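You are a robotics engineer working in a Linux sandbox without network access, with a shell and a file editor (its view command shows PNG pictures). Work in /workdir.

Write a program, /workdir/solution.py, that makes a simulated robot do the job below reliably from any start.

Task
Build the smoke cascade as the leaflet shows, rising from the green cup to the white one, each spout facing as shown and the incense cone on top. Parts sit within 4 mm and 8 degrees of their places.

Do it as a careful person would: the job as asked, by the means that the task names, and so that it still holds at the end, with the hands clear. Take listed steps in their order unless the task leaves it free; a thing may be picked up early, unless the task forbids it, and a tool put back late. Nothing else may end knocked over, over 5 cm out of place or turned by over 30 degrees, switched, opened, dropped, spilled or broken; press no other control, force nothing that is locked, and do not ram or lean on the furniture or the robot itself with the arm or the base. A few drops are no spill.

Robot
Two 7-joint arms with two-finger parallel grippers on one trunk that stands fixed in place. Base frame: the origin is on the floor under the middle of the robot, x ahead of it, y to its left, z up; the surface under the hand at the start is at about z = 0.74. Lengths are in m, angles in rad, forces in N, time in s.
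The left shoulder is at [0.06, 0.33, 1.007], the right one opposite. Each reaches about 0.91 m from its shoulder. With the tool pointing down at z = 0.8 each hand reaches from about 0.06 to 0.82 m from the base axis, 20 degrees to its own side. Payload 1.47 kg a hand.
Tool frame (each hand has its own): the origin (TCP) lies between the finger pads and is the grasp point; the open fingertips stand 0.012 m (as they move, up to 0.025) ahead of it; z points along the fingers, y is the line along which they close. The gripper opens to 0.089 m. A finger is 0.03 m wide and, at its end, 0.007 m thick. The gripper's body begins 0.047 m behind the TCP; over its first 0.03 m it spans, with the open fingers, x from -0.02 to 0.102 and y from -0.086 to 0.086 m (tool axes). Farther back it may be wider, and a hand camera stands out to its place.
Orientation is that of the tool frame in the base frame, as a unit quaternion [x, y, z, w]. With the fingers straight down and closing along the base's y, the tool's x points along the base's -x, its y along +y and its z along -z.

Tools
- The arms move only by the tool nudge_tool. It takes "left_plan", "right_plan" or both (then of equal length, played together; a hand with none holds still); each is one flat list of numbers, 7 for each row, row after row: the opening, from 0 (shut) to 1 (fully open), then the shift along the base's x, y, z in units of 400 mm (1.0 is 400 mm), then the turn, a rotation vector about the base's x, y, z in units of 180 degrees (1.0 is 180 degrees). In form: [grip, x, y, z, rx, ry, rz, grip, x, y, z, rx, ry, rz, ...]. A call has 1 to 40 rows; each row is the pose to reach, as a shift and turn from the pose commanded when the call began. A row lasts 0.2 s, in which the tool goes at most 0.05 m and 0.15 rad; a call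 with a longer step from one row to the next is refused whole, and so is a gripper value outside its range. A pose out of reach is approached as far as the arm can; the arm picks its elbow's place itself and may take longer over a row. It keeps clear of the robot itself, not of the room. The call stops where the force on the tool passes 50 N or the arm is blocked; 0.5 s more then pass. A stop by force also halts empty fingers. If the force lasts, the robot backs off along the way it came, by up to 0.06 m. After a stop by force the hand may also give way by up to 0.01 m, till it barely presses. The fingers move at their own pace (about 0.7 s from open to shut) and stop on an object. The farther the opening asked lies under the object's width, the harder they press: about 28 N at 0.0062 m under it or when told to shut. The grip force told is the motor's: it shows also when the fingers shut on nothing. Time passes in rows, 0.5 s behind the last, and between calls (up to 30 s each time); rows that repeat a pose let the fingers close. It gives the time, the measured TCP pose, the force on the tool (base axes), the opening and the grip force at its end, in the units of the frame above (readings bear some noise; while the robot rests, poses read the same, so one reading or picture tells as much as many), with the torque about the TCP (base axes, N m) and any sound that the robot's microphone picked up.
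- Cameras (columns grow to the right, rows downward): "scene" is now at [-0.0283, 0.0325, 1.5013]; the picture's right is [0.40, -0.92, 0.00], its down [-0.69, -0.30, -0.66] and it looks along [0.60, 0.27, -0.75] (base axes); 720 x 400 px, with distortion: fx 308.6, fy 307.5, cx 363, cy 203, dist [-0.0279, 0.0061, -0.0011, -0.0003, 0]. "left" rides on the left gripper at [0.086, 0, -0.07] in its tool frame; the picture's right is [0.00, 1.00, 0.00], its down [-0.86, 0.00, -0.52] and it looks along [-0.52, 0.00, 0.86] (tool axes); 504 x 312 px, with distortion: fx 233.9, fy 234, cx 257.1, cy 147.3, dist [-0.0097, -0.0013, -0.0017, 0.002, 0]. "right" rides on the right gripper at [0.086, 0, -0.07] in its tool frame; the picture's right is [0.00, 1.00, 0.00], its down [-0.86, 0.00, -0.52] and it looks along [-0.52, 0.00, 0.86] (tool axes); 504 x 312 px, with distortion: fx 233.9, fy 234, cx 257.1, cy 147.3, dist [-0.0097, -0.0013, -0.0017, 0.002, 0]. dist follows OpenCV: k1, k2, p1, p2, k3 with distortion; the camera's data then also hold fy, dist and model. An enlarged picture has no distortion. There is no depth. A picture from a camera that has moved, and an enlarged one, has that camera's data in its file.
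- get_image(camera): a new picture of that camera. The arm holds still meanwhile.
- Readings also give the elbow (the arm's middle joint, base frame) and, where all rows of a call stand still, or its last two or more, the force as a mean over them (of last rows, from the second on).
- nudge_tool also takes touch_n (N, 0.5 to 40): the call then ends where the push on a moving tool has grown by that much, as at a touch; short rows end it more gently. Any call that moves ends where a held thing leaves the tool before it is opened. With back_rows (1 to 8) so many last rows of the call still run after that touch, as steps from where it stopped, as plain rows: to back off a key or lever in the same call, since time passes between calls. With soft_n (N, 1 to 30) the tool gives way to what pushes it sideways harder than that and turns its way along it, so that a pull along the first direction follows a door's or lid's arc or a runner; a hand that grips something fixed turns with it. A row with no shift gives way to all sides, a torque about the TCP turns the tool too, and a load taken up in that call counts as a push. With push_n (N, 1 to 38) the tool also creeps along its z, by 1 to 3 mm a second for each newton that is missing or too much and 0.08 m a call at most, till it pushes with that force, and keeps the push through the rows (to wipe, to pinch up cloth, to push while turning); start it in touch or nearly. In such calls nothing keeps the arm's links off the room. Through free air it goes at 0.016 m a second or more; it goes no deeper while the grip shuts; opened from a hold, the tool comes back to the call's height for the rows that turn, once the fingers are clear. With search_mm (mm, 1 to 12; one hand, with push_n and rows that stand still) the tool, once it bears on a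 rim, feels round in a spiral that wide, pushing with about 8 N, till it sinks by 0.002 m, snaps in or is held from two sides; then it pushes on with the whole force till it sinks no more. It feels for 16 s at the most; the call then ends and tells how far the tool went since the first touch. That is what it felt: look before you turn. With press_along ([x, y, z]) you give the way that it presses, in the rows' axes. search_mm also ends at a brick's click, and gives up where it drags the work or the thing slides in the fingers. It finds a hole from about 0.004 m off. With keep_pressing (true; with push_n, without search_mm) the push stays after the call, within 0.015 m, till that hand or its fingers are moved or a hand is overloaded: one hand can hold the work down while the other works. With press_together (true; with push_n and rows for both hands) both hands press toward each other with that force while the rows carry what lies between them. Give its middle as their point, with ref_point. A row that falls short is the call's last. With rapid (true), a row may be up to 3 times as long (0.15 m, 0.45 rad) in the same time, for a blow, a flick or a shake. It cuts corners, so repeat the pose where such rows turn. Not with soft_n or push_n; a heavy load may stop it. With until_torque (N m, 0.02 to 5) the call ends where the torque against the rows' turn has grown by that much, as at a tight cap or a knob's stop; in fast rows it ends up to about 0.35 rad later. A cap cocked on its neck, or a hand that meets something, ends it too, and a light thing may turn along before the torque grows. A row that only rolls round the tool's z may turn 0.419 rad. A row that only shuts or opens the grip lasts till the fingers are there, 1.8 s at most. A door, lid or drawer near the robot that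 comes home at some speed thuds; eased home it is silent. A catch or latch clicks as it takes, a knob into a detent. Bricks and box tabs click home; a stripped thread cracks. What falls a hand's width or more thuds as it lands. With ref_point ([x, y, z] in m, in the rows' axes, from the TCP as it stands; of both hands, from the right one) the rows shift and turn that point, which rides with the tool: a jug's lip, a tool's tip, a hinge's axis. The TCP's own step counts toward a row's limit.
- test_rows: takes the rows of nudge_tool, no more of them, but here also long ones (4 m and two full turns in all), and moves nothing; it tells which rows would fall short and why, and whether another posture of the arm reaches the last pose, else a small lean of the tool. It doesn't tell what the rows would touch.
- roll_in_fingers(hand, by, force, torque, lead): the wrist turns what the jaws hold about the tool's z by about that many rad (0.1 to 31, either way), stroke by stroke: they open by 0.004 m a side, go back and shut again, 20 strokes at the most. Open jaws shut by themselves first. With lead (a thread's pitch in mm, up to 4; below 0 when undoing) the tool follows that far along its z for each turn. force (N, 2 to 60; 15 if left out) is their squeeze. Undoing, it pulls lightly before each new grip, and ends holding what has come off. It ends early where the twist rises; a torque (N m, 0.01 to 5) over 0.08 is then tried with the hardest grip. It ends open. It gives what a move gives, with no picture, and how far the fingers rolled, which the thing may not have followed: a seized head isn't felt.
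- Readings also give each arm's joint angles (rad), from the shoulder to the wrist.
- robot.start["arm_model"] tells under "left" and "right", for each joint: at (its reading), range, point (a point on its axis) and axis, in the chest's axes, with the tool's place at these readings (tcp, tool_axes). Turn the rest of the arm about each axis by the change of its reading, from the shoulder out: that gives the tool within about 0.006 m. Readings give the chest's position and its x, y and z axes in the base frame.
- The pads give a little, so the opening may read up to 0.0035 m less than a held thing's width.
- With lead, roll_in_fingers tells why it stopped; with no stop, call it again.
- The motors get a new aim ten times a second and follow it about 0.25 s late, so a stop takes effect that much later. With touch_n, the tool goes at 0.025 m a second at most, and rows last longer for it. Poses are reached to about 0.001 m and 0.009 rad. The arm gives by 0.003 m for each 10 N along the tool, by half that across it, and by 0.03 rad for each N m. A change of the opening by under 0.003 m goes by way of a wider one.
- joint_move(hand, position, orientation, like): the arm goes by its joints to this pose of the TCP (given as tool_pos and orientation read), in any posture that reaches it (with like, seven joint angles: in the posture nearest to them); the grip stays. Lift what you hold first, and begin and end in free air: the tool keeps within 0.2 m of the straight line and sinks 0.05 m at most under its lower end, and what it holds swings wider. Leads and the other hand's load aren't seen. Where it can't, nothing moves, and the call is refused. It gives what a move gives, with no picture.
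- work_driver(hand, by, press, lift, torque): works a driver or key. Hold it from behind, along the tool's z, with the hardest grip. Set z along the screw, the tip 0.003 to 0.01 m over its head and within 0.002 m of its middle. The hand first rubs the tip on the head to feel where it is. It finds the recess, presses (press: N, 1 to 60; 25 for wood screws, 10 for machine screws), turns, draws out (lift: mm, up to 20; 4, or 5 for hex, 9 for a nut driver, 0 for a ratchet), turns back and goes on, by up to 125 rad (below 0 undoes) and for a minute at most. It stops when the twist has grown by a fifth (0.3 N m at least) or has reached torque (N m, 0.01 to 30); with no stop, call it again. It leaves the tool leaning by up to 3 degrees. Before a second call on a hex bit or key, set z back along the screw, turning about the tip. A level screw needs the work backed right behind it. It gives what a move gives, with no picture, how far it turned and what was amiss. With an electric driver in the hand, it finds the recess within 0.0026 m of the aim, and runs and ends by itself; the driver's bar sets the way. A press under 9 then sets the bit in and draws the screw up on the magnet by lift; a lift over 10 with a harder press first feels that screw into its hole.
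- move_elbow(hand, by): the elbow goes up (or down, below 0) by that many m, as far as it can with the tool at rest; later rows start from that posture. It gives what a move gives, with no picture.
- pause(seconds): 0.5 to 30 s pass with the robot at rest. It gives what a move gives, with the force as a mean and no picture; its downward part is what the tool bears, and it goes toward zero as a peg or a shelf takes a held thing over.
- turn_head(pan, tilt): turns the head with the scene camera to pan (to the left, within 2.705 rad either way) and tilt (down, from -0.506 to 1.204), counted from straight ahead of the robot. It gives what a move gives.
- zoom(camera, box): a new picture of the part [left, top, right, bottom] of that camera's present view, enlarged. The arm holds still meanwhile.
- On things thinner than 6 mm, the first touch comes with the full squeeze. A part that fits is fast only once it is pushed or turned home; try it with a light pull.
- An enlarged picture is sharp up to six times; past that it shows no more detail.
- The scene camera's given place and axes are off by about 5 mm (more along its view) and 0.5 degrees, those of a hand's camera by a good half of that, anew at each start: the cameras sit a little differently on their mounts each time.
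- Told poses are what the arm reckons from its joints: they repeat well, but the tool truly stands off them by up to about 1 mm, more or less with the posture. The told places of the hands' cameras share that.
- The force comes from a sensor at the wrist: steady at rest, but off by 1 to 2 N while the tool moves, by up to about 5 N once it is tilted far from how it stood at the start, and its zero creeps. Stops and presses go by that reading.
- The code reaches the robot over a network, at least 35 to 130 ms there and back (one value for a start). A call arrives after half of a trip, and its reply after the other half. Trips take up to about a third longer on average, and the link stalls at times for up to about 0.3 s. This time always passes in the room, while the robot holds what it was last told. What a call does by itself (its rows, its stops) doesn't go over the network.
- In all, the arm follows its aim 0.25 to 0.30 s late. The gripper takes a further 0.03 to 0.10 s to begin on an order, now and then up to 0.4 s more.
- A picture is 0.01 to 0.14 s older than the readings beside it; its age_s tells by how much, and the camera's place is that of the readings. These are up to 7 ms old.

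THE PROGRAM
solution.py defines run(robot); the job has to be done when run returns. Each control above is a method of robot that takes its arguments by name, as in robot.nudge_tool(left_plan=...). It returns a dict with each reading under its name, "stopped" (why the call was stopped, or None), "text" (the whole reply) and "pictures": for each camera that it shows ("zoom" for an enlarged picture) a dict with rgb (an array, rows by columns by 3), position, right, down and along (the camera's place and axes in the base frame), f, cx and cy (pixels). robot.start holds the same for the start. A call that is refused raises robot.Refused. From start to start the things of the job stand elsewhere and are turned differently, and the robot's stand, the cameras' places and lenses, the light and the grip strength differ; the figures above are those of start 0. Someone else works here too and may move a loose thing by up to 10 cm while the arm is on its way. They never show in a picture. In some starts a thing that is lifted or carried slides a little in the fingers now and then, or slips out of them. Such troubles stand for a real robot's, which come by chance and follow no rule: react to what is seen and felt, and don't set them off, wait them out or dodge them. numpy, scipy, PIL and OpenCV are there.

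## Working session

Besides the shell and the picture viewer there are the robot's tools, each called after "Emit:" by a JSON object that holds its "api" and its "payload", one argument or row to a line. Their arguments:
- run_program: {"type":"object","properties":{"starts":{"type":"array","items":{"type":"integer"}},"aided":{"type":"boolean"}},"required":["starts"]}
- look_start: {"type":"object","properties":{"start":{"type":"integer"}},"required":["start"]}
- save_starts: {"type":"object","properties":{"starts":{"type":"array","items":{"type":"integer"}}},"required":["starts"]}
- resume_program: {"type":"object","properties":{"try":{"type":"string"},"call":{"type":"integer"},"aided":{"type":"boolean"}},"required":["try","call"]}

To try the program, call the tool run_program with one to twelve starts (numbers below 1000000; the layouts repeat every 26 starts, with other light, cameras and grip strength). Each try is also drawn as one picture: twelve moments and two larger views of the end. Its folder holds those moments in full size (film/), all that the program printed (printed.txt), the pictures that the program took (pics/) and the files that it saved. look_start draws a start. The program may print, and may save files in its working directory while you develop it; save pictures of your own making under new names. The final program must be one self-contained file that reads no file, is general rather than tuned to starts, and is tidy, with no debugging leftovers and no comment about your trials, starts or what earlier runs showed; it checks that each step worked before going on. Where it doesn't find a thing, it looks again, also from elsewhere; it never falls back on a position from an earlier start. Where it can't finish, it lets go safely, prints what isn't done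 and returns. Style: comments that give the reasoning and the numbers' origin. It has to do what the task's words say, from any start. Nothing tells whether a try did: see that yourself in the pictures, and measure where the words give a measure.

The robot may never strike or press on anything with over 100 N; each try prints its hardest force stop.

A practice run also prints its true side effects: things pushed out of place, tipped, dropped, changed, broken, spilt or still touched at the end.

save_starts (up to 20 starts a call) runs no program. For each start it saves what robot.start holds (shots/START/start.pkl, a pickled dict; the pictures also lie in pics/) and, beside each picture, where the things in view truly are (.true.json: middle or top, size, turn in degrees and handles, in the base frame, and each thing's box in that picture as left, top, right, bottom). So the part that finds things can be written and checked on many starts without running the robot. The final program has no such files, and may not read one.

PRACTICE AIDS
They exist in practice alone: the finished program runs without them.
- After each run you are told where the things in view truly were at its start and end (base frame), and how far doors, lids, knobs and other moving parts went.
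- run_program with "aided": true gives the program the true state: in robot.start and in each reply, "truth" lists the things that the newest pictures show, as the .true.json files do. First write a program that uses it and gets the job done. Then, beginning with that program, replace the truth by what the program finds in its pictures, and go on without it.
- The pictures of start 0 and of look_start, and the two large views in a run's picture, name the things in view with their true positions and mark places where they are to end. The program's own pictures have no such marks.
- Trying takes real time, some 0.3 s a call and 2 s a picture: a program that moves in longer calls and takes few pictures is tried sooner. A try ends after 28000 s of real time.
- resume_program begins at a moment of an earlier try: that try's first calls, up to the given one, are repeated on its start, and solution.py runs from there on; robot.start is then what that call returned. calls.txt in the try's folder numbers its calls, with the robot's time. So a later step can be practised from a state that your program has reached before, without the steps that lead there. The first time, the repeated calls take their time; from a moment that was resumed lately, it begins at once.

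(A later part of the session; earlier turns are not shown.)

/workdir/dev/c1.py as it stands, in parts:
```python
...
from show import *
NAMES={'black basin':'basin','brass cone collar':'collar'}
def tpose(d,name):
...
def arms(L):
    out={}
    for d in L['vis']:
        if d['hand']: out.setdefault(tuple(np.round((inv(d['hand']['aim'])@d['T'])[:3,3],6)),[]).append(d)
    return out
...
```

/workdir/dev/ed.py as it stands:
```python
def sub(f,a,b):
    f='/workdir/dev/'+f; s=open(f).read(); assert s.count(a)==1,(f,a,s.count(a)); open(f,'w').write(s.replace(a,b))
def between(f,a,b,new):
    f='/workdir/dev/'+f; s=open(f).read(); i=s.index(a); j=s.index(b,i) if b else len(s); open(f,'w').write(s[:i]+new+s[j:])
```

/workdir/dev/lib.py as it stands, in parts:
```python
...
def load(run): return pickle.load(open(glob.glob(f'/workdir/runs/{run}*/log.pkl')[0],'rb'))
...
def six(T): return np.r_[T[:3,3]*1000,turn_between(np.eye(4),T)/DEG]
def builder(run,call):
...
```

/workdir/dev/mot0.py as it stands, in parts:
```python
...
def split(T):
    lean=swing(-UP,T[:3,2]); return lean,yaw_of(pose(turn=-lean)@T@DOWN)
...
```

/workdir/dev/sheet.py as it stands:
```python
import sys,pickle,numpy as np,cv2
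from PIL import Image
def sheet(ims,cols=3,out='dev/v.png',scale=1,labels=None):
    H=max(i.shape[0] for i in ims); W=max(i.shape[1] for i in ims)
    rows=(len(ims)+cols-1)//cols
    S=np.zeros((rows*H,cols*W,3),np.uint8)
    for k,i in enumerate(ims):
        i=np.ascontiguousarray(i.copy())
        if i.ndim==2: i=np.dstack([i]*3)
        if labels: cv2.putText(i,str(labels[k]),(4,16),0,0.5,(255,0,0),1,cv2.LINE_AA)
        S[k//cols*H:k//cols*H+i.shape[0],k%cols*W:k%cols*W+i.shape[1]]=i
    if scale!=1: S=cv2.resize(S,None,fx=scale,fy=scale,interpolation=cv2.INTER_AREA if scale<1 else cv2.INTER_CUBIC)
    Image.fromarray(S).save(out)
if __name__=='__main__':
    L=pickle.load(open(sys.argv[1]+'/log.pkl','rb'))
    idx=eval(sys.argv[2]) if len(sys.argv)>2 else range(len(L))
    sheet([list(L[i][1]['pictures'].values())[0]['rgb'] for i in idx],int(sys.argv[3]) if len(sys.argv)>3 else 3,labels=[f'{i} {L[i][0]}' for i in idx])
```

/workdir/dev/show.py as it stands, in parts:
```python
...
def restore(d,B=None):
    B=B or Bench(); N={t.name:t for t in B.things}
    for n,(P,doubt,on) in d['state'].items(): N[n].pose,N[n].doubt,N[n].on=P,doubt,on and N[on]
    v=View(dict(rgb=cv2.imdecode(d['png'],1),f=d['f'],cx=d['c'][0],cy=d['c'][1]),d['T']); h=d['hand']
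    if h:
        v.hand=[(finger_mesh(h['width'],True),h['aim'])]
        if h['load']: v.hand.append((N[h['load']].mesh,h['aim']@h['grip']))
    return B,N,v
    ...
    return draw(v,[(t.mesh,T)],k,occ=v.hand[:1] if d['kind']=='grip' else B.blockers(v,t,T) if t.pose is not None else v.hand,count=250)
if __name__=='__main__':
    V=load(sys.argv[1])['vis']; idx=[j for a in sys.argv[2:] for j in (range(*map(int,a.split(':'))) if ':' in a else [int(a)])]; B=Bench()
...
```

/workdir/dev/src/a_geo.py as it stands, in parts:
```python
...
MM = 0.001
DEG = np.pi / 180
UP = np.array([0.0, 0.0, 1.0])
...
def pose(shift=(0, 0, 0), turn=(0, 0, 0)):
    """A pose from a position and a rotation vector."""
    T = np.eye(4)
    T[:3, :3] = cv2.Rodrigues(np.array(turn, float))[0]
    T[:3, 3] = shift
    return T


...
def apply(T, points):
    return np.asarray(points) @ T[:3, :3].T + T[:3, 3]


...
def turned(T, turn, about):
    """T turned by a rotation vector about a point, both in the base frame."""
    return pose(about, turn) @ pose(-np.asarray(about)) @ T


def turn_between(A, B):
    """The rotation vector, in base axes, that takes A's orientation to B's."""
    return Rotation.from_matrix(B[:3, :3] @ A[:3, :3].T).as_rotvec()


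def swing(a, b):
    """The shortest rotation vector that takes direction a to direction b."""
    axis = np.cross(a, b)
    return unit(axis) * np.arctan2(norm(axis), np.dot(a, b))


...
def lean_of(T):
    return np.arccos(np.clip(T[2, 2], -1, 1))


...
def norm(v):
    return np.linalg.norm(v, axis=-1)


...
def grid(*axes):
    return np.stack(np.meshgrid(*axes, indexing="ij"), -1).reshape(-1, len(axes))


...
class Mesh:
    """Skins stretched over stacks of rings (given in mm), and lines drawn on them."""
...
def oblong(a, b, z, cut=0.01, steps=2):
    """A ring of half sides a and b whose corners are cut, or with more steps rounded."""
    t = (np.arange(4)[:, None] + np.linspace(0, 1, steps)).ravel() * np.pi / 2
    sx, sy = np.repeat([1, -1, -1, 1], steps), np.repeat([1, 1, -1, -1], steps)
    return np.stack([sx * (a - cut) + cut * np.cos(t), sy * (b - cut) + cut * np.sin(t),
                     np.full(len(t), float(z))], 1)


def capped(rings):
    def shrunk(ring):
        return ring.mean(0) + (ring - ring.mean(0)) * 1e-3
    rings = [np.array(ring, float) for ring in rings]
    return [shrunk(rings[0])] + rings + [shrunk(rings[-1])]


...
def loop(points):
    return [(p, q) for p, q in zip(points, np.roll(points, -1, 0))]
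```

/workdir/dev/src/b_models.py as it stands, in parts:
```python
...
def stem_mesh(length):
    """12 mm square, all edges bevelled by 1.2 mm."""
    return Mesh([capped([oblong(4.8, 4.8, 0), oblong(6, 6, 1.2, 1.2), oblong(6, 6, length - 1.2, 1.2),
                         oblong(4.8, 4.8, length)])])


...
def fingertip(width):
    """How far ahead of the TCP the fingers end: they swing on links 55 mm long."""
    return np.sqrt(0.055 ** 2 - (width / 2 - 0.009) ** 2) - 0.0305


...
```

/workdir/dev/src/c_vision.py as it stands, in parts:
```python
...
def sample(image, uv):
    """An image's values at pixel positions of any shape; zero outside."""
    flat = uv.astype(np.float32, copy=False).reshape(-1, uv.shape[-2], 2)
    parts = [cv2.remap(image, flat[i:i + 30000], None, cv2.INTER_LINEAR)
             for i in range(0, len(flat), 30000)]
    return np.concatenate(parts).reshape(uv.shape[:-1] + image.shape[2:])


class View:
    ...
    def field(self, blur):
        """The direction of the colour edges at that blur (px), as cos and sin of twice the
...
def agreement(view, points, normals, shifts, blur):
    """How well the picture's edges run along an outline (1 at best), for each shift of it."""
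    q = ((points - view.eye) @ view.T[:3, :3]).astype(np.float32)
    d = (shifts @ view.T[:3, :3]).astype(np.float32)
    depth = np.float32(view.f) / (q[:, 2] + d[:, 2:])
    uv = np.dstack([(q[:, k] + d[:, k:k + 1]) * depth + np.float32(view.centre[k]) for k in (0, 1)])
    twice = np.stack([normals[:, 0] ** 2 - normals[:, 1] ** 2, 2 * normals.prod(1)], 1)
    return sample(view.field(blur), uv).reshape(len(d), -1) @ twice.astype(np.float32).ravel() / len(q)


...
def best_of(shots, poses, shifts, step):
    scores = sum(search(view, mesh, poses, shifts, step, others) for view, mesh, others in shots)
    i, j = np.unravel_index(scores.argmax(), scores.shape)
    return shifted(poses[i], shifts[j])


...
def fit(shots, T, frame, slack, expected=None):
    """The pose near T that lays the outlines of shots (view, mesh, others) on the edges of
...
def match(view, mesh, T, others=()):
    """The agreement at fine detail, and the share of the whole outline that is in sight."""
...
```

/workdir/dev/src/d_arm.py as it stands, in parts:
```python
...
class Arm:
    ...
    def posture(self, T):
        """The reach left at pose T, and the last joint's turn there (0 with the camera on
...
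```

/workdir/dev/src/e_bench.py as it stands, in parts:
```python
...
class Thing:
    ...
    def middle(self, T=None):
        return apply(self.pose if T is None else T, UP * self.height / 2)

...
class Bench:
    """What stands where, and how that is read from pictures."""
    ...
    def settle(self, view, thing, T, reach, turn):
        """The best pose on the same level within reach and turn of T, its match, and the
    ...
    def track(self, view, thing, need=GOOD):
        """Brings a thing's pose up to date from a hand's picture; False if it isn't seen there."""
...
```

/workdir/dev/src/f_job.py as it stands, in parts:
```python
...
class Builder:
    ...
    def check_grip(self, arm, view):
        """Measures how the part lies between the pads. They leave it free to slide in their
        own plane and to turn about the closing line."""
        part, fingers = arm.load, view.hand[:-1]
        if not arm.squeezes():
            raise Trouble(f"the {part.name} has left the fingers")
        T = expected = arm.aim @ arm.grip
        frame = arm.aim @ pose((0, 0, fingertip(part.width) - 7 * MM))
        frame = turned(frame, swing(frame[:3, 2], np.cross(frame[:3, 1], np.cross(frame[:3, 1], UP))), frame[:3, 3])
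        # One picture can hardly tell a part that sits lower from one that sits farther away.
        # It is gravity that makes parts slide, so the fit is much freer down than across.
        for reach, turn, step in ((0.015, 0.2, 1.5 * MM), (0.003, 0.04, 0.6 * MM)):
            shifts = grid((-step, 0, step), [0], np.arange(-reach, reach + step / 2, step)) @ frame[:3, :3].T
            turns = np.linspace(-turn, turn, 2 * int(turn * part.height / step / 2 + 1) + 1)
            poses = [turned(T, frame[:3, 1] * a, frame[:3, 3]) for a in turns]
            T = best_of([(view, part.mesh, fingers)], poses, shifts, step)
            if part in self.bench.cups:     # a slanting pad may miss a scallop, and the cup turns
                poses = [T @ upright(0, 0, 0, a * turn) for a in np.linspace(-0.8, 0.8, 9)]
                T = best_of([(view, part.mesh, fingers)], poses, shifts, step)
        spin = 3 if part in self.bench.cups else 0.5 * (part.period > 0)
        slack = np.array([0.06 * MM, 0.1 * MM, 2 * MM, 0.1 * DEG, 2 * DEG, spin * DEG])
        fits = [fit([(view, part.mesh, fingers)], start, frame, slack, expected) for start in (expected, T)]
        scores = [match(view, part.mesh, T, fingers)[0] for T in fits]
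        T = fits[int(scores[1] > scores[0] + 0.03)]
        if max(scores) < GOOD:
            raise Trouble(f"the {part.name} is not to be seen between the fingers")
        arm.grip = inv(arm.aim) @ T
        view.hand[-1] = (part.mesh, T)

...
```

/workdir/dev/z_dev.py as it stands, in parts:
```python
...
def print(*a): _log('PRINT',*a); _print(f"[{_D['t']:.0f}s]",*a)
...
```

View /workdir/dev/v.png

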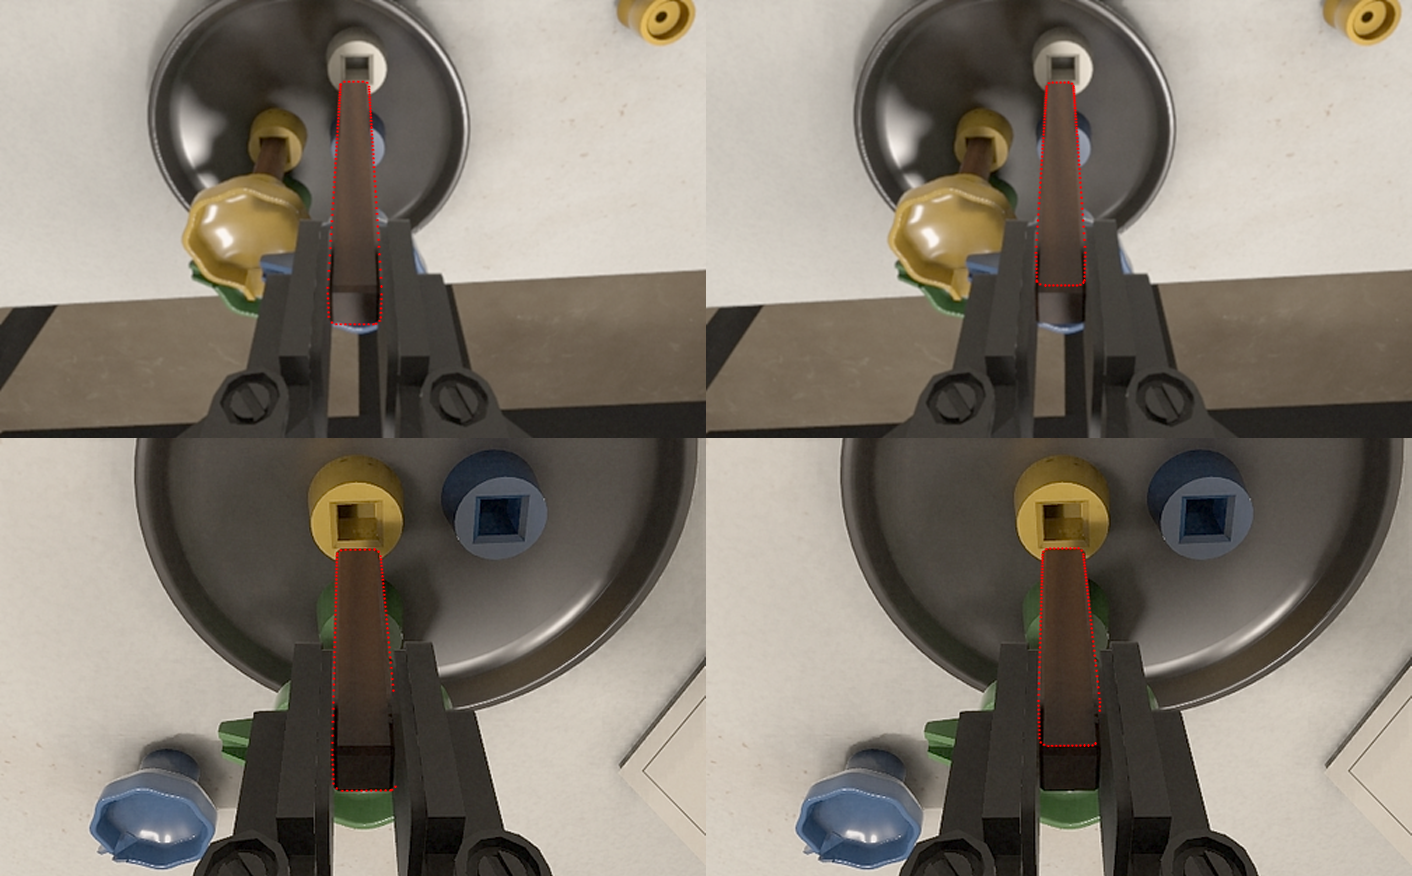

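```bash
cd /workdir/dev; cat > g2.py <<'E'
# re-run check_grip on logged stem grips with model variants
from show import *
def variant(L,kind):
    st=[capped([oblong(4.8,4.8,0),oblong(6,6,1.2,1.2),oblong(6,6,L-1.2,1.2),oblong(4.8,4.8,L)])]
    if kind==0: return Mesh(st)
    h,dz={1:(6,1.2),2:(4.8,0),3:(5.45,0.55)}[kind]
    return Mesh(st,[l for z in (dz,L-dz) for l in loop(oblong(h,h,z,0.01)[::2])])
data=[]
for f in sorted(glob.glob('/workdir/runs/0[2][0-5]*/log.pkl'))+sorted(glob.glob('/workdir/runs/01[89]*/log.pkl')):
    L=pickle.load(open(f,'rb')); prev=None
    for i,d in enumerate(L.get('vis',[])):
        if d['kind']=='grip' and 'stem' in d['name']:
            if prev!=d['name']: data.append((f.split('/')[3],i,d))
            prev=d['name']
        elif d['kind']=='grip': prev=None
print(len(data))
B=Bench()
for kind in range(4):
    M={t.name:variant(t.height/MM,kind) for t in B.stems}; out=[]
    for run,i,d in data:
        _,N,v=restore(d,B); t=N[d['name']]; h=d['hand']; E=h['aim']@h['grip']; m=M[t.name]; F=v.hand[:1]
        tr=[x for x in d['truth'] if x['name']==t.name]
        if not tr or abs(tr[0]['centre'][2]-t.middle(E)[2])>0.003: continue
        frame=h['aim']@pose((0,0,fingertip(0.012)-0.007)); frame=turned(frame,swing(frame[:3,2],-UP),frame[:3,3]); sl=np.array([0.06*MM,0.1*MM,2*MM,0.1*DEG,2*DEG,0.5*DEG])
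        T0=fit([(v,m,F)],E,frame,sl,E); s0=match(v,m,T0,F)[0]; best=-1
        for dz in (-0.012,0.011):
            shifts=grid([0],[0],dz+np.arange(-4,5)*0.7*MM)@frame[:3,:3].T
            T=best_of([(v,m,F)],[turned(E,frame[:3,1]*a,frame[:3,3]) for a in np.linspace(-.15,.15,31)],shifts,0.8*MM); T=fit([(v,m,F)],T,frame,sl,E); best=max(best,match(v,m,T,F)[0])
        out.append((s0,s0-best,(t.middle(T0)[2]-tr[0]['centre'][2])*1000))
    out=np.array(out); print(kind,len(out),'m',np.percentile(out[:,0],[0,10,50]),'margin',np.sort(out[:,1])[:8],np.median(out[:,1]).round(2),'z',out[:,2].mean().round(2),out[:,2].std().round(2))
E
python3 g2.py; python3 - <<'E'
from lib import *
L=load('025_start27'); C=L['calls']
for i in (365,366,367):
    n,kw,r=C[i]; print(i,n,r.get('left_joint angles'),r.get('left_tool_pos'))
print(C[364][2]['left_joint angles'],C[364][2]['left_tool_pos']); b,N=builder('025_start27',366); a=b.arms[0]; print(a.posture(a.aim),six(a.aim))
rows=np.array(C[366][1]['left_plan']).reshape(-1,7); print(C[366][2]['text'])
for r in rows:
    T=pose(a.aim[:3,3]+r[1:4]*0.4,r[4:]*np.pi)@pose(turn=turn_between(np.eye(4),a.aim)); print(T[:3,3],T[:3,2],np.array(a.posture(T)))
E
```

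```text
95
0 92 m [0.57 0.71 0.79] margin [-0.13 -0.11 -0.07 -0.06 -0.05 -0.05 -0.04 -0.03] 0.04 z 0.58 0.69
1 92 m [0.49 0.67 0.75] margin [-0.24 -0.24 -0.1  -0.05 -0.04  0.    0.    0.01] 0.08 z 0.51 0.72
2 92 m [0.51 0.67 0.74] margin [-0.19 -0.11 -0.08 -0.07 -0.07 -0.05 -0.04 -0.03] 0.08 z 0.56 0.77
3 92 m [0.58 0.65 0.7 ] margin [-0.03 -0.03 -0.02 -0.02 -0.02 -0.02 -0.01 -0.01] 0.03 z 0.67 0.73
365 zoom None None
366 test_rows None None
367 test_rows None None
[0.33, 0.707, -0.215, 1.299, 0.459, 1.03, 1.92] [0.7247, 0.1563, 0.8989]
(np.float64(0.06684853276058778), np.float64(-2.1540378458243423)) [724.42 156.35 899.62  92.12 137.15 -13.65]
left hand would fall short: row 7, 8, 9, 10 (row 7: joint 7 at its end (1 is at the shoulder); short by 0.003 m and 1.588 rad; another posture of the arm reaches the last pose)
[0.73 0.15 0.89] [ 0.11 -0.27 -0.96] [ 0.07 -1.68]
[0.73 0.15 0.88] [ 0.1  -0.28 -0.95] [ 0.06 -1.22]
[0.73 0.15 0.87] [ 0.1  -0.28 -0.95] [ 0.06 -0.75]
[0.73 0.14 0.87] [ 0.09 -0.29 -0.95] [ 0.06 -0.28]
[0.73 0.14 0.86] [ 0.09 -0.29 -0.95] [0.06 0.19]
[0.73 0.14 0.85] [ 0.08 -0.3  -0.95] [0.06 0.66]
[0.73 0.14 0.84] [ 0.08 -0.3  -0.95] [0.06 1.13]
[0.73 0.14 0.77] [ 0.08 -0.3  -0.95] [0.06 1.16]
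[0.73 0.14 0.84] [ 0.08 -0.3  -0.95] [0.06 1.13]
[0.66 0.04 0.84] [ 0.12 -0.26 -0.96] [0.11 0.74]
[ 0.59 -0.06  0.84] [ 0.17 -0.23 -0.96] [0.13 0.32]
[ 0.52 -0.16  0.84] [ 0.22 -0.19 -0.96] [ 0.12 -0.11]
[ 0.45 -0.26  0.84] [ 0.27 -0.15 -0.95] [ 0.08 -0.53]
[ 0.45 -0.26  0.77] [ 0.27 -0.15 -0.95] [ 0.08 -0.54]
[ 0.45 -0.26  0.84] [ 0.27 -0.15 -0.95] [ 0.08 -0.53]
```

```bash
cd /workdir/dev; python3 - <<'E'
from lib import *
n=0;tot=0
for f in sorted(glob.glob('/workdir/runs/02[145]*/log.pkl')):
    C=pickle.load(open(f,'rb'))['calls']
    for i,(name,kw,r) in enumerate(C):
        for s in ('left','right'):
            if s+'_plan' in kw:
                R=np.array(kw[s+'_plan']).reshape(-1,7)[:,4:]
                if len(R)>1 and norm(np.diff(R,axis=0)).max()>1:
                    tot+=1
                    if name=='nudge_tool' and n<6: n+=1; prev=[c[2] for c in C[:i] if 'time' in c[2]][-1]; print(f[14:25],i,name,len(R),round(r['time']-prev['time'],1),r['stopped'],prev[s+'_joint angles'][6],r[s+'_joint angles'][6])
                    elif name=='test_rows': print('T', 'short' in r['text'],end=' ')
                elif name=='test_rows': print('t','short' in r['text'],end=' ')
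print(tot)
E
```

```text
021_start37 15 nudge_tool 32 7.1 None -2.812 0.089
021_start37 94 nudge_tool 29 6.6 None -2.131 -0.171
021_start37 205 nudge_tool 29 6.7 None -2.52 0.707
021_start38 7 nudge_tool 31 6.9 None -2.803 0.307
021_start38 15 nudge_tool 31 6.9 None -2.435 0.206
021_start38 63 nudge_tool 35 8.1 None -2.464 0.028
T True t False t False t False t False t False T True T True T True T True T True T True T True T True T True T True t False t False t False t False t False t False t False t False t False t False t False t False t False t False T True t False T True t False T True t False t False t False t False t False t False t False t False t False 76
```

```bash
cd /workdir/dev; cp -r src src_b; cat > reg.py <<'E'
# re-run logged vision calls with the current source: python3 reg.py KIND PATTERN...
from show import *
from multiprocessing import Pool
import os; os.environ['OMP_NUM_THREADS']='1'; cv2.setNumThreads(1)
def true_of(d,name):
    for x in d['truth']:
        if x['name'].replace(' spouted','').replace('black ','').replace('brass cone ','')==name and x['centre'][1]<0.8: return x
def one(a):
    kind,f=a; L=pickle.load(open(f,'rb')); B=Bench(); out=[]; V=L.get('vis',[]); run=f.split('/')[3]
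    for i,d in enumerate(V):
        if d['kind']!=kind or d['name']=='leaflet': continue
        x=true_of(d,d['name'])
        if x is None: continue
        _,N,v=restore(d,B); t=N[d['name']]; t0=time.time()
        if kind=='grip':
            h=d['hand']; a=Arm.__new__(Arm); a.aim,a.grip,a.load=h['aim'],h['grip'],t; a.squeezes=lambda:True; b=Builder.__new__(Builder); b.bench=B
            try: b.check_grip(a,v); ok=True
            except Trouble: ok=False
            T=a.aim@a.grip; m=match(v,t.mesh,T,v.hand[:1])[0]; e0=norm(apply(h['aim']@h['grip'],t.corners.mean(0))-x['centre'])
        elif kind=='track':
            res=[]; f0=B.settle; B.settle=lambda *a:(res.append(Bench.settle(B,*a)),res[-1])[1]; e0=norm(apply(t.pose,t.corners.mean(0))-x['centre'])
            ok=B.track(v,t); T=t.pose if ok else res[-1][0]; m=res[-1][1]
        e=(apply(T,t.corners.mean(0))-x['centre'])*1000
        out.append((run,i,t.name.split()[-1],ok,float(m),e,e0*1000,abs(lean_of(T)/DEG-x['tilt']),time.time()-t0))
    return out
if __name__=='__main__':
    fs=[f for p in sys.argv[2:] for f in sorted(glob.glob(f'/workdir/runs/{p}*/log.pkl'))]
    R=[r for o in Pool(2).map(one,[(sys.argv[1],f) for f in fs],1) for r in o]
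    for n in sorted({r[2] for r in R}):
        G=[r for r in R if r[2]==n and norm(r[5])<4.5]; X=[r for r in R if r[2]==n and norm(r[5])>=4.5]
        print(n,len(G),'m',np.percentile([r[4] for r in G],[0,3,10,50]),'err',np.percentile([norm(r[5]) for r in G],[50,95]),'lean',np.percentile([r[7] for r in G],[95,100]),'t',round(np.mean([r[8] for r in G]),2),'rejected',sum(not r[3] for r in G))
        print('   bad:',' '.join(f"{r[0][1:3]}/{r[0][-2:]}:{r[1]}{'!' if r[3] else ''}({r[4]:.2f},{r[6]:.0f}>{norm(r[5]):.0f})" for r in X))
        if sys.argv[1]=='grip': print('   fixed:',' '.join(f"{r[0][1:3]}/{r[0][-2:]}:{r[1]}({r[6]:.0f}>{norm(r[5]):.0f})" for r in G if r[6]>4.5))
E
time python3 reg.py grip 019 02; python3 - <<'E'
from ed import *
sub('src/c_vision.py',"""    return sample(view.field(blur), uv).reshape(len(d), -1) @ twice.astype(np.float32).ravel() / len(q)
""","""    # All directions get about the same say, so a stem's short ends count as much as its sides.
    weight = 1 / (1.1 + twice @ twice.mean(0))
    return sample(view.field(blur), uv).reshape(len(d), -1) @ np.float32(twice.T * weight / weight.sum()).T.ravel()
""")
sub('src/b_models.py',"""    return Mesh([capped([oblong(4.8, 4.8, 0), oblong(6, 6, 1.2, 1.2), oblong(6, 6, length - 1.2, 1.2),
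                         oblong(4.8, 4.8, length)])])""","""    rings = oblong(4.8, 4.8, 0), oblong(6, 6, 1.2, 1.2), oblong(6, 6, length - 1.2, 1.2), oblong(4.8, 4.8, length)
    return Mesh([capped(rings)], loop(rings[0]) + loop(rings[3]))""")
sub('src/f_job.py',"scores[1] > scores[0] + 0.03","scores[1] > scores[0] + 0.08")
E
python3 reg.py grip 019 02
```

```text
collar 24 m [0.62 0.63 0.67 0.73] err [1.24 2.89] lean [0.81 0.89] t 0.12 rejected 0
   bad: 
   fixed: 
cone 24 m [0.67 0.71 0.75 0.81] err [1.66 3.15] lean [3.09 4.66] t 0.1 rejected 0
   bad: 
   fixed: 
cup 156 m [0.59 0.62 0.64 0.74] err [1.64 2.78] lean [1.58 2.72] t 0.39 rejected 0
   bad: 
   fixed: 
stem 208 m [0.56 0.65 0.7  0.76] err [1.99 4.08] lean [  3.84 179.89] t 0.1 rejected 0
   bad: 20/27:15!(0.68,2>6) 20/27:28!(0.75,2>8) 20/27:40!(0.71,2>5) 20/27:43!(0.71,3>6) 20/27:46!(0.77,2>6) 20/27:49!(0.76,4>7) 20/27:52!(0.76,1>6) 20/27:55!(0.76,3>6) 20/27:58!(0.75,2>5) 20/27:61!(0.73,2>5) 20/27:64!(0.79,2>6) 20/27:69!(0.75,1>6) 20/27:74!(0.68,3>13) 20/27:77!(0.72,2>5) 20/27:80!(0.73,2>6) 20/27:83!(0.73,4>5) 20/27:86!(0.77,1>5) 20/27:91!(0.69,2>14) 20/27:94!(0.76,2>5) 20/27:97!(0.76,2>6) 20/27:100!(0.73,3>7) 20/30:14!(0.67,1>5) 20/30:27!(0.65,2>7) 20/30:61!(0.70,1>13) 20/30:82!(0.71,1>5) 20/30:87!(0.73,2>6) 20/30:114!(0.68,1>6) 20/34:15!(0.51,1>9) 20/34:41!(0.68,1>7) 20/36:13!(0.75,2>5) 20/36:58!(0.72,2>9) 20/36:87!(0.74,2>5) 20/36:90!(0.73,2>5) 20/36:95!(0.72,2>5) 21/37:14!(0.65,2>6) 21/37:29!(0.65,2>7) 21/38:13!(0.72,2>11) 21/40:15!(0.69,3>11) 21/40:28!(0.69,1>8) 21/40:40!(0.66,1>8) 21/41:16!(0.71,2>10) 21/41:28!(0.67,2>8) 21/41:55!(0.73,2>9) 21/41:58!(0.75,2>9) 21/41:61!(0.75,2>9) 21/43:12!(0.76,1>11) 21/43:26!(0.63,2>8) 21/44:57!(0.68,1>5) 21/46:17!(0.71,2>12) 21/46:34!(0.68,1>5) 21/46:59!(0.79,2>7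) 21/48:31!(0.64,3>6) 21/50:14!(0.55,2>6) 21/50:40!(0.75,3>5) 24/40:14!(0.71,2>12) 24/40:27!(0.70,1>7) 24/40:39!(0.67,2>8) 24/41:14!(0.55,1>8) 24/41:37!(0.64,2>7) 24/41:62!(0.72,2>9) 24/45:13!(0.62,2>18) 24/45:26!(0.65,3>9) 24/45:39!(0.76,2>6) 24/47:12!(0.69,2>6) 24/47:25!(0.70,2>5) 24/47:38!(0.67,2>5) 24/48:13!(0.71,2>5) 24/48:38!(0.76,4>7) 24/48:40!(0.79,8>8) 24/48:42!(0.77,8>8) 24/48:44!(0.77,8>8) 24/48:46!(0.79,8>7) 24/48:48!(0.74,8>5) 24/48:53!(0.67,1>7) 24/48:82!(0.78,2>6) 24/48:95!(0.78,3>5) 24/49:15!(0.73,2>10) 25/27:23!(0.59,2>7) 25/27:50!(0.64,2>7) 25/27:100!(0.78,1>5) 25/27:119!(0.73,1>13) 25/27:121!(0.73,13>12) 25/27:123!(0.71,12>12) 25/27:125!(0.73,12>12) 25/27:127!(0.74,13>13) 25/27:129!(0.73,13>12) 25/27:135!(0.79,2>15) 25/36:16!(0.81,7>5) 25/36:18!(0.83,6>6) 25/45:35!(0.56,1>13) 25/45:68!(0.67,2>5)
   fixed: 25/36:20(5>4)
collar 24 m [0.62 0.63 0.67 0.73] err [1.24 2.89] lean [0.81 0.89] t 0.11 rejected 0
   bad: 
   fixed: 
cone 24 m [0.66 0.69 0.73 0.8 ] err [1.66 3.1 ] lean [2.96 3.11] t 0.1 rejected 0
   bad: 
   fixed: 
cup 156 m [0.58 0.61 0.64 0.73] err [1.64 2.78] lean [1.72 2.72] t 0.33 rejected 0
   bad: 
   fixed: 
stem 250 m [0.51 0.55 0.62 0.72] err [1.86 3.14] lean [  2.33 179.89] t 0.1 rejected 0
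   bad: 20/27:15!(0.63,2>6) 20/27:43!(0.71,3>15) 20/27:49!(0.74,4>14) 20/27:52!(0.69,1>6) 20/27:55!(0.72,3>14) 20/27:58!(0.71,2>14) 20/27:61!(0.71,2>13) 20/27:69!(0.68,1>6) 20/27:86!(0.70,1>5) 20/27:91!(0.69,2>15) 20/27:94!(0.71,2>16) 20/27:100!(0.71,3>15) 20/30:14!(0.72,1>10) 20/30:27!(0.59,2>7) 20/36:39!(0.77,2>10) 20/36:42!(0.76,1>10) 20/36:48!(0.75,2>10) 20/36:55!(0.74,2>10) 20/36:58!(0.72,2>9) 20/36:61!(0.76,1>10) 20/36:64!(0.76,2>9) 20/36:77!(0.75,2>9) 21/37:29!(0.64,2>7) 21/40:15!(0.68,3>12) 21/41:58!(0.67,2>7) 21/41:61!(0.74,2>8) 21/43:26!(0.58,2>8) 21/44:16!(0.77,2>5) 21/50:14!(0.65,2>6) 24/40:14!(0.69,2>12) 24/47:12!(0.66,2>6) 24/47:51!(0.69,2>10) 24/48:13!(0.80,2>5) 24/48:40!(0.70,8>8) 24/48:42!(0.69,8>8) 24/48:44!(0.70,8>8) 24/48:46!(0.71,8>7) 24/48:48!(0.67,8>5) 24/49:15!(0.73,2>10) 24/49:59!(0.69,1>10) 25/27:23!(0.75,2>6) 25/27:121!(0.66,13>12) 25/27:123!(0.66,12>12) 25/27:125!(0.67,12>12) 25/27:127!(0.66,13>13) 25/27:129!(0.66,13>12) 25/36:16!(0.70,7>5) 25/36:18!(0.70,6>6) 25/36:20!(0.61,5>6)
   fixed: 
real	0m55.516s
user	1m47.203s
sys	0m1.652s
```

```bash
cd /workdir/dev; ls; wc -l src/*; cat mk.sh; cat src/a_geo.py src/b_models.py
```

```text
all0.png
all1.png
all2.png
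base.py
basin_fit.pkl
c1.py
c2.py
c3.py
c4.py
d.sh
ed.py
fit_basin.py
fit_fing.py
fit_parts.py
fit_parts2.py
fitlib.py
g1.py
g2.py
geo.py
lib.py
mk.sh
mot0.py
q.py
reg.py
sheet.py
show.py
show2.py
slides.py
src
src_b
src_old
stats.py
t1.py
t2.py
t3.py
v.png
v2.png
x1.py
x2.py
x3.py
x4.py
x5.py
x6.py
z_data.py
z_dev.py
  189 src/a_geo.py
  100 src/b_models.py
  179 src/c_vision.py
  231 src/d_arm.py
  387 src/e_bench.py
  562 src/f_job.py
 1648 total
#!/bin/bash
cd /workdir/dev
if [ "$1" = final ]; then cat src/[a-y]_*.py > ../solution.py; else cat src/[a-y]_*.py z_dev.py $1 > ../solution.py; fi
python3 -m py_compile ../solution.py && wc -l ../solution.py
import collections
import contextlib
import copy
import itertools
import operator

import cv2
import numpy as np
from scipy.spatial.transform import Rotation

MM = 0.001
DEG = np.pi / 180
UP = np.array([0.0, 0.0, 1.0])
first = operator.itemgetter(0)


# ---------------------------------------------------------------- poses (4 x 4)

def pose(shift=(0, 0, 0), turn=(0, 0, 0)):
    """A pose from a position and a rotation vector."""
    T = np.eye(4)
    T[:3, :3] = cv2.Rodrigues(np.array(turn, float))[0]
    T[:3, 3] = shift
    return T


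def upright(x, y, z, yaw=0.0):
    return pose((x, y, z), (0, 0, yaw))


def inv(T):
    I = np.eye(4)
    I[:3, :3] = T[:3, :3].T
    I[:3, 3] = -T[:3, :3].T @ T[:3, 3]
    return I


def apply(T, points):
    return np.asarray(points) @ T[:3, :3].T + T[:3, 3]


def shifted(T, by):
    T = T.copy()
    T[:3, 3] += by
    return T


def turned(T, turn, about):
    """T turned by a rotation vector about a point, both in the base frame."""
    return pose(about, turn) @ pose(-np.asarray(about)) @ T


def turn_between(A, B):
    """The rotation vector, in base axes, that takes A's orientation to B's."""
    return Rotation.from_matrix(B[:3, :3] @ A[:3, :3].T).as_rotvec()


def swing(a, b):
    """The shortest rotation vector that takes direction a to direction b."""
    axis = np.cross(a, b)
    return unit(axis) * np.arctan2(norm(axis), np.dot(a, b))


def yaw_of(T):
    return np.arctan2(T[1, 0] - T[0, 1], T[0, 0] + T[1, 1])


def lean_of(T):
    return np.arccos(np.clip(T[2, 2], -1, 1))


def wrap(angle, period=2 * np.pi):
    return (angle + period / 2) % period - period / 2


def norm(v):
    return np.linalg.norm(v, axis=-1)


def unit(v):
    return v / np.maximum(norm(v), 1e-12)[..., None]


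def grid(*axes):
    return np.stack(np.meshgrid(*axes, indexing="ij"), -1).reshape(-1, len(axes))


# ---------------------------------------------------------------- meshes

class Mesh:
    """Skins stretched over stacks of rings (given in mm), and lines drawn on them."""

    def __init__(self, stacks, lines=(), sharp=60):
        vertices, faces, count = [], [], 0
        for stack in stacks:
            stack = np.array(stack, float)
            index = count + np.arange(stack[..., 0].size).reshape(stack.shape[:2])
            a, b = index[:-1], np.roll(index, -1, 1)[:-1]
            d, c = index[1:], np.roll(index, -1, 1)[1:]
            faces += [np.stack(t, -1).reshape(-1, 3) for t in ((a, b, c), (a, c, d))]
            vertices.append(stack.reshape(-1, 3))
            count += index.size
        lines = np.array(lines, float).reshape(-1, 3)
        self.V = np.vstack(vertices + [lines]) * MM
        self.F = np.vstack(faces)
        self.lines = count + np.arange(len(lines)).reshape(-1, 2)
        corners = self.V[self.F]
        cross = np.cross(corners[:, 1] - corners[:, 0], corners[:, 2] - corners[:, 0])
        self.area = norm(cross) / 2
        self.normal = cross / np.maximum(2 * self.area, 1e-30)[:, None]
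        self.centre = corners.mean(1)
        # After sorting, the two faces that share an edge follow each other.
        ends = np.sort(self.F[:, [0, 1, 1, 2, 2, 0]].reshape(-1, 2), 1)
        order = np.lexsort(ends.T)
        pair = np.flatnonzero((ends[order[1:]] == ends[order[:-1]]).all(1))
        self.edges = ends[order[pair]]
        self.sides = np.stack([order[pair] // 3, order[pair + 1] // 3], 1)
        self.crease = self.normal[self.sides].prod(1).sum(1) < np.cos(sharp * DEG)

    def moved(self, T):
        mesh = copy.copy(self)
        mesh.V, mesh.centre, mesh.normal = apply(T, self.V), apply(T, self.centre), self.normal @ T[:3, :3].T
        return mesh

    def hides(self, eye, points):
        """Which of the points this mesh covers as seen from eye (all in its own frame)."""
        front = ((eye - self.centre) * self.normal).sum(1) > 0
        a, b, c = (self.V[self.F[front, k]] - eye for k in range(3))
        rays = points - eye
        hit = np.ones((len(rays), len(a)), bool)
        for p, q in ((a, b), (b, c), (c, a)):
            hit &= rays @ np.cross(p, q).T <= 0
        ray, face = np.nonzero(hit)
        normal = self.normal[front][face]
        share = (normal * a[face]).sum(1) / ((normal * rays[ray]).sum(1) - 1e-15)
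        hidden = np.zeros(len(rays), bool)
        hidden[ray[(share > 0) & ((1 - share) * norm(rays[ray]) > 0.4 * MM)]] = True
        return hidden

    def cloud(self, spacing):
        """Points about spacing apart on the skin, the face that it stands on left out."""
        faces = self.V[self.F[self.centre[:, 2] > 0.1 * MM]]
        cuts = np.ceil(norm(faces - np.roll(faces, 1, 1)).max(1) / spacing).astype(int)
        points = []
        for n in np.unique(cuts):
            shares = np.array([(i, j, n - i - j) for i in range(n + 1) for j in range(n + 1 - i)])
            points.append((shares / n @ faces[cuts == n]).reshape(-1, 3))
        points = np.vstack(points)
        return points[np.unique(np.round(points / spacing), axis=0, return_index=True)[1]]


def circle(radius, z, n=32, x=0.0, y=0.0, lobes=0.0):
    """A ring; lobes is the depth of the eight scallops of a cup's rim, as a share of radius."""
    a = np.arange(n) * 2 * np.pi / n
    r = max(radius, 0.01) * (1 - lobes * (1 - np.cos(8 * a)) / 2)
    return np.stack([x + r * np.cos(a), y + r * np.sin(a), np.full(n, float(z))], 1)


def square(half, z, n=32, x=0.0, y=0.0):
    ring = circle(1, 0, n)
    return ring / np.abs(ring).max(1, keepdims=True) * half + [x, y, z]


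def oblong(a, b, z, cut=0.01, steps=2):
    """A ring of half sides a and b whose corners are cut, or with more steps rounded."""
    t = (np.arange(4)[:, None] + np.linspace(0, 1, steps)).ravel() * np.pi / 2
    sx, sy = np.repeat([1, -1, -1, 1], steps), np.repeat([1, 1, -1, -1], steps)
    return np.stack([sx * (a - cut) + cut * np.cos(t), sy * (b - cut) + cut * np.sin(t),
                     np.full(len(t), float(z))], 1)


def capped(rings):
    def shrunk(ring):
        return ring.mean(0) + (ring - ring.mean(0)) * 1e-3
    rings = [np.array(ring, float) for ring in rings]
    return [shrunk(rings[0])] + rings + [shrunk(rings[-1])]


def block(x0, x1, y0, y1, z0, z1):
    return capped([[(x0, y0, z), (x1, y0, z), (x1, y1, z), (x0, y1, z)] for z in (z0, z1)])


def lathe(profile, n=32):
    return [circle(r, z, n) for r, z in profile]


def loop(points):
    return [(p, q) for p, q in zip(points, np.roll(points, -1, 0))]



# ---------------------------------------------------------------- the kit
# Sizes in mm, measured by fitting these shapes to enlarged pictures of the kit.

TABLE = 0.74                    # height of the work surface, from the robot's description
STEM_FOOT = 8.0                 # a stem's foot above the table, in the holder as in the basin
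BASIN_FLOOR = 4.0
SOCKET_TOP = 28.0               # the mouths of the basin's sockets
CUP_DEPTH = 11.0                # how far a stem enters a cup's foot
CUP_RIM = 32.3
COLLAR_SEAT = 18.0              # where the collar's foot rests in the white cup
COLLAR_TOP, POCKET_FLOOR = 27.3, 21.3
SLOTS = (-69, -23, 23, 69)      # the holes along the holder

# The leaflet's steps, lowest tier first: stem and its length, its socket in the basin's
# frame, cup and its radius, and the way its spout faces there (each toward the cup below).
TIERS = (("shortest", 50, (44, -18), "green", 29.0, -90 * DEG),
         ("short", 74, (0, -18), "yellow", 27.2, 0.0),
         ("long", 98, (0, 26), "blue", 25.4, -90 * DEG),
         ("longest", 122, (-44, 26), "white", 23.6, 0.0))


def basin_mesh():
    dish = lathe([(0, 0), (80, 0), (84, 8), (87, 18.5), (86.4, 19.9), (85, 20.5), (83.6, 19.9),
                  (83, 18.5), (78, 8), (72, BASIN_FLOOR), (0, BASIN_FLOOR)], 48)
    sockets = [[circle(16, BASIN_FLOOR, 32, x, y), circle(14.15, SOCKET_TOP, 32, x, y),
                square(8, SOCKET_TOP, 32, x, y), square(6.2, SOCKET_TOP - 2, 32, x, y),
                square(6.2, STEM_FOOT, 32, x, y)] for _, _, (x, y), *_ in TIERS]
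    return Mesh([dish] + sockets, sharp=40)


def holder_mesh():
    mouths = [line for x in SLOTS for line in loop(oblong(8, 8, 24.01)[::2] + [x, 0, 0])]
    return Mesh([block(-95, 95, -25, 25, 0, 24)], mouths)


def leaflet_mesh():
    """A 420 x 300 board that leans back by 30 degrees, with the frames of its pictures."""
    def on_board(y, up, out=0.0):
        return np.array([up * 0.5 - out * 0.866, y, up * 0.866 + out * 0.5 + 3])
    board = capped([[on_board(y, up, out) for y, up in ((-210, 0), (-210, 300), (210, 300), (210, 0))]
                    for out in (-4, 0)])
    frames = [(on_board(-200, up, 0.1), on_board(200, up, 0.1)) for up in (95, 182.5, 271)]
    return Mesh([board], frames)


def stem_mesh(length):
    """12 mm square, all edges bevelled by 1.2 mm."""
    rings = oblong(4.8, 4.8, 0), oblong(6, 6, 1.2, 1.2), oblong(6, 6, length - 1.2, 1.2), oblong(4.8, 4.8, length)
    return Mesh([capped(rings)], loop(rings[0]) + loop(rings[3]))


def cup_mesh(R):
    """A scalloped bowl on a foot with a square hole; its open spout points along x."""
    n = 48
    foot = [circle(0, CUP_DEPTH, n), square(6.2, CUP_DEPTH, n), square(6.2, 2, n), square(8, 0, n),
            circle(13.1, 0, n), circle(13.1, 12, n)]
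    wall = [(R - 3.5, 19.3, 0.4), (R - 0.3, 24, 0.83), (R, CUP_RIM - 1.1, 1),
            (R - 0.33, CUP_RIM - 0.33, 1), (R - 1.1, CUP_RIM, 1), (R - 1.9, CUP_RIM, 1),
            (R - 2.67, CUP_RIM - 0.33, 1), (R - 3, CUP_RIM - 1.1, 1), (R - 4, 25, 0.6),
            (R - 8, 20, 0), (0, 16, 0)]

    def gutter(x, half, low, high):
        return [(x, half, low), (x, half, high), (x, half - 2.5, high), (x, half - 2.5, low + 1.9),
                (x, 2.5 - half, low + 1.9), (x, 2.5 - half, high), (x, -half, high), (x, -half, low)]
    return Mesh([foot + [circle(r, z, n, lobes=0.07 * share) for r, z, share in wall],
                 capped([gutter(R - 3, 6.5, 21.5, 31.35), gutter(R + 11, 5.05, 21.25, 25.2)])])


def collar_mesh():
    return Mesh([lathe([(0, 0), (11.2, 0), (11.2, 2.4), (9.85, 4.2), (9.85, 12.2), (12.05, 15.1),
                        (12.05, COLLAR_TOP), (9.4, COLLAR_TOP), (8.25, COLLAR_TOP - 1.3),
                        (8.25, POCKET_FLOOR), (2.95, POCKET_FLOOR), (2.95, 1)])], sharp=45)


def cone_mesh():
    return Mesh([lathe([(0, 0), (7.53, 0), (7.53, 17.2), (5.5, 27.5), (1.2, 36.6), (0, 36.6)])])


def fingertip(width):
    """How far ahead of the TCP the fingers end: they swing on links 55 mm long."""
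    return np.sqrt(0.055 ** 2 - (width / 2 - 0.009) ** 2) - 0.0305


def finger_mesh(width, linkage=False):
    """Both fingers in the tool frame: pad, plate, the bar that backs it and, where it only
    matters what they hide, a block for the linkage."""
    y, tip = width / 2 / MM, fingertip(width) / MM

    def plate(half, z0, z1, y0, y1, corner):
        ring = oblong(half, (z1 - z0) / 2, 0, corner, 5)
        return capped([np.stack([ring[:, 0], np.full(len(ring), side), (z0 + z1) / 2 - ring[:, 1]], 1)
                       for side in (y0, y1)])
    finger = [plate(15.3, tip - 38, tip - 1, y + 0.08, y + 2, 5),
              plate(15.35, tip - 40, tip, y + 2, y + 6.9, 3.5),
              plate(7.4, tip - 50, tip - 8.2, y + 6.9, y + 13.8, 5.5)]
    if linkage:
        finger.append(block(-15, 15, y + 3, y + 45, -80, tip - 34))
    return Mesh(finger + [np.array(stack) * [-1, -1, 1] for stack in finger])
```

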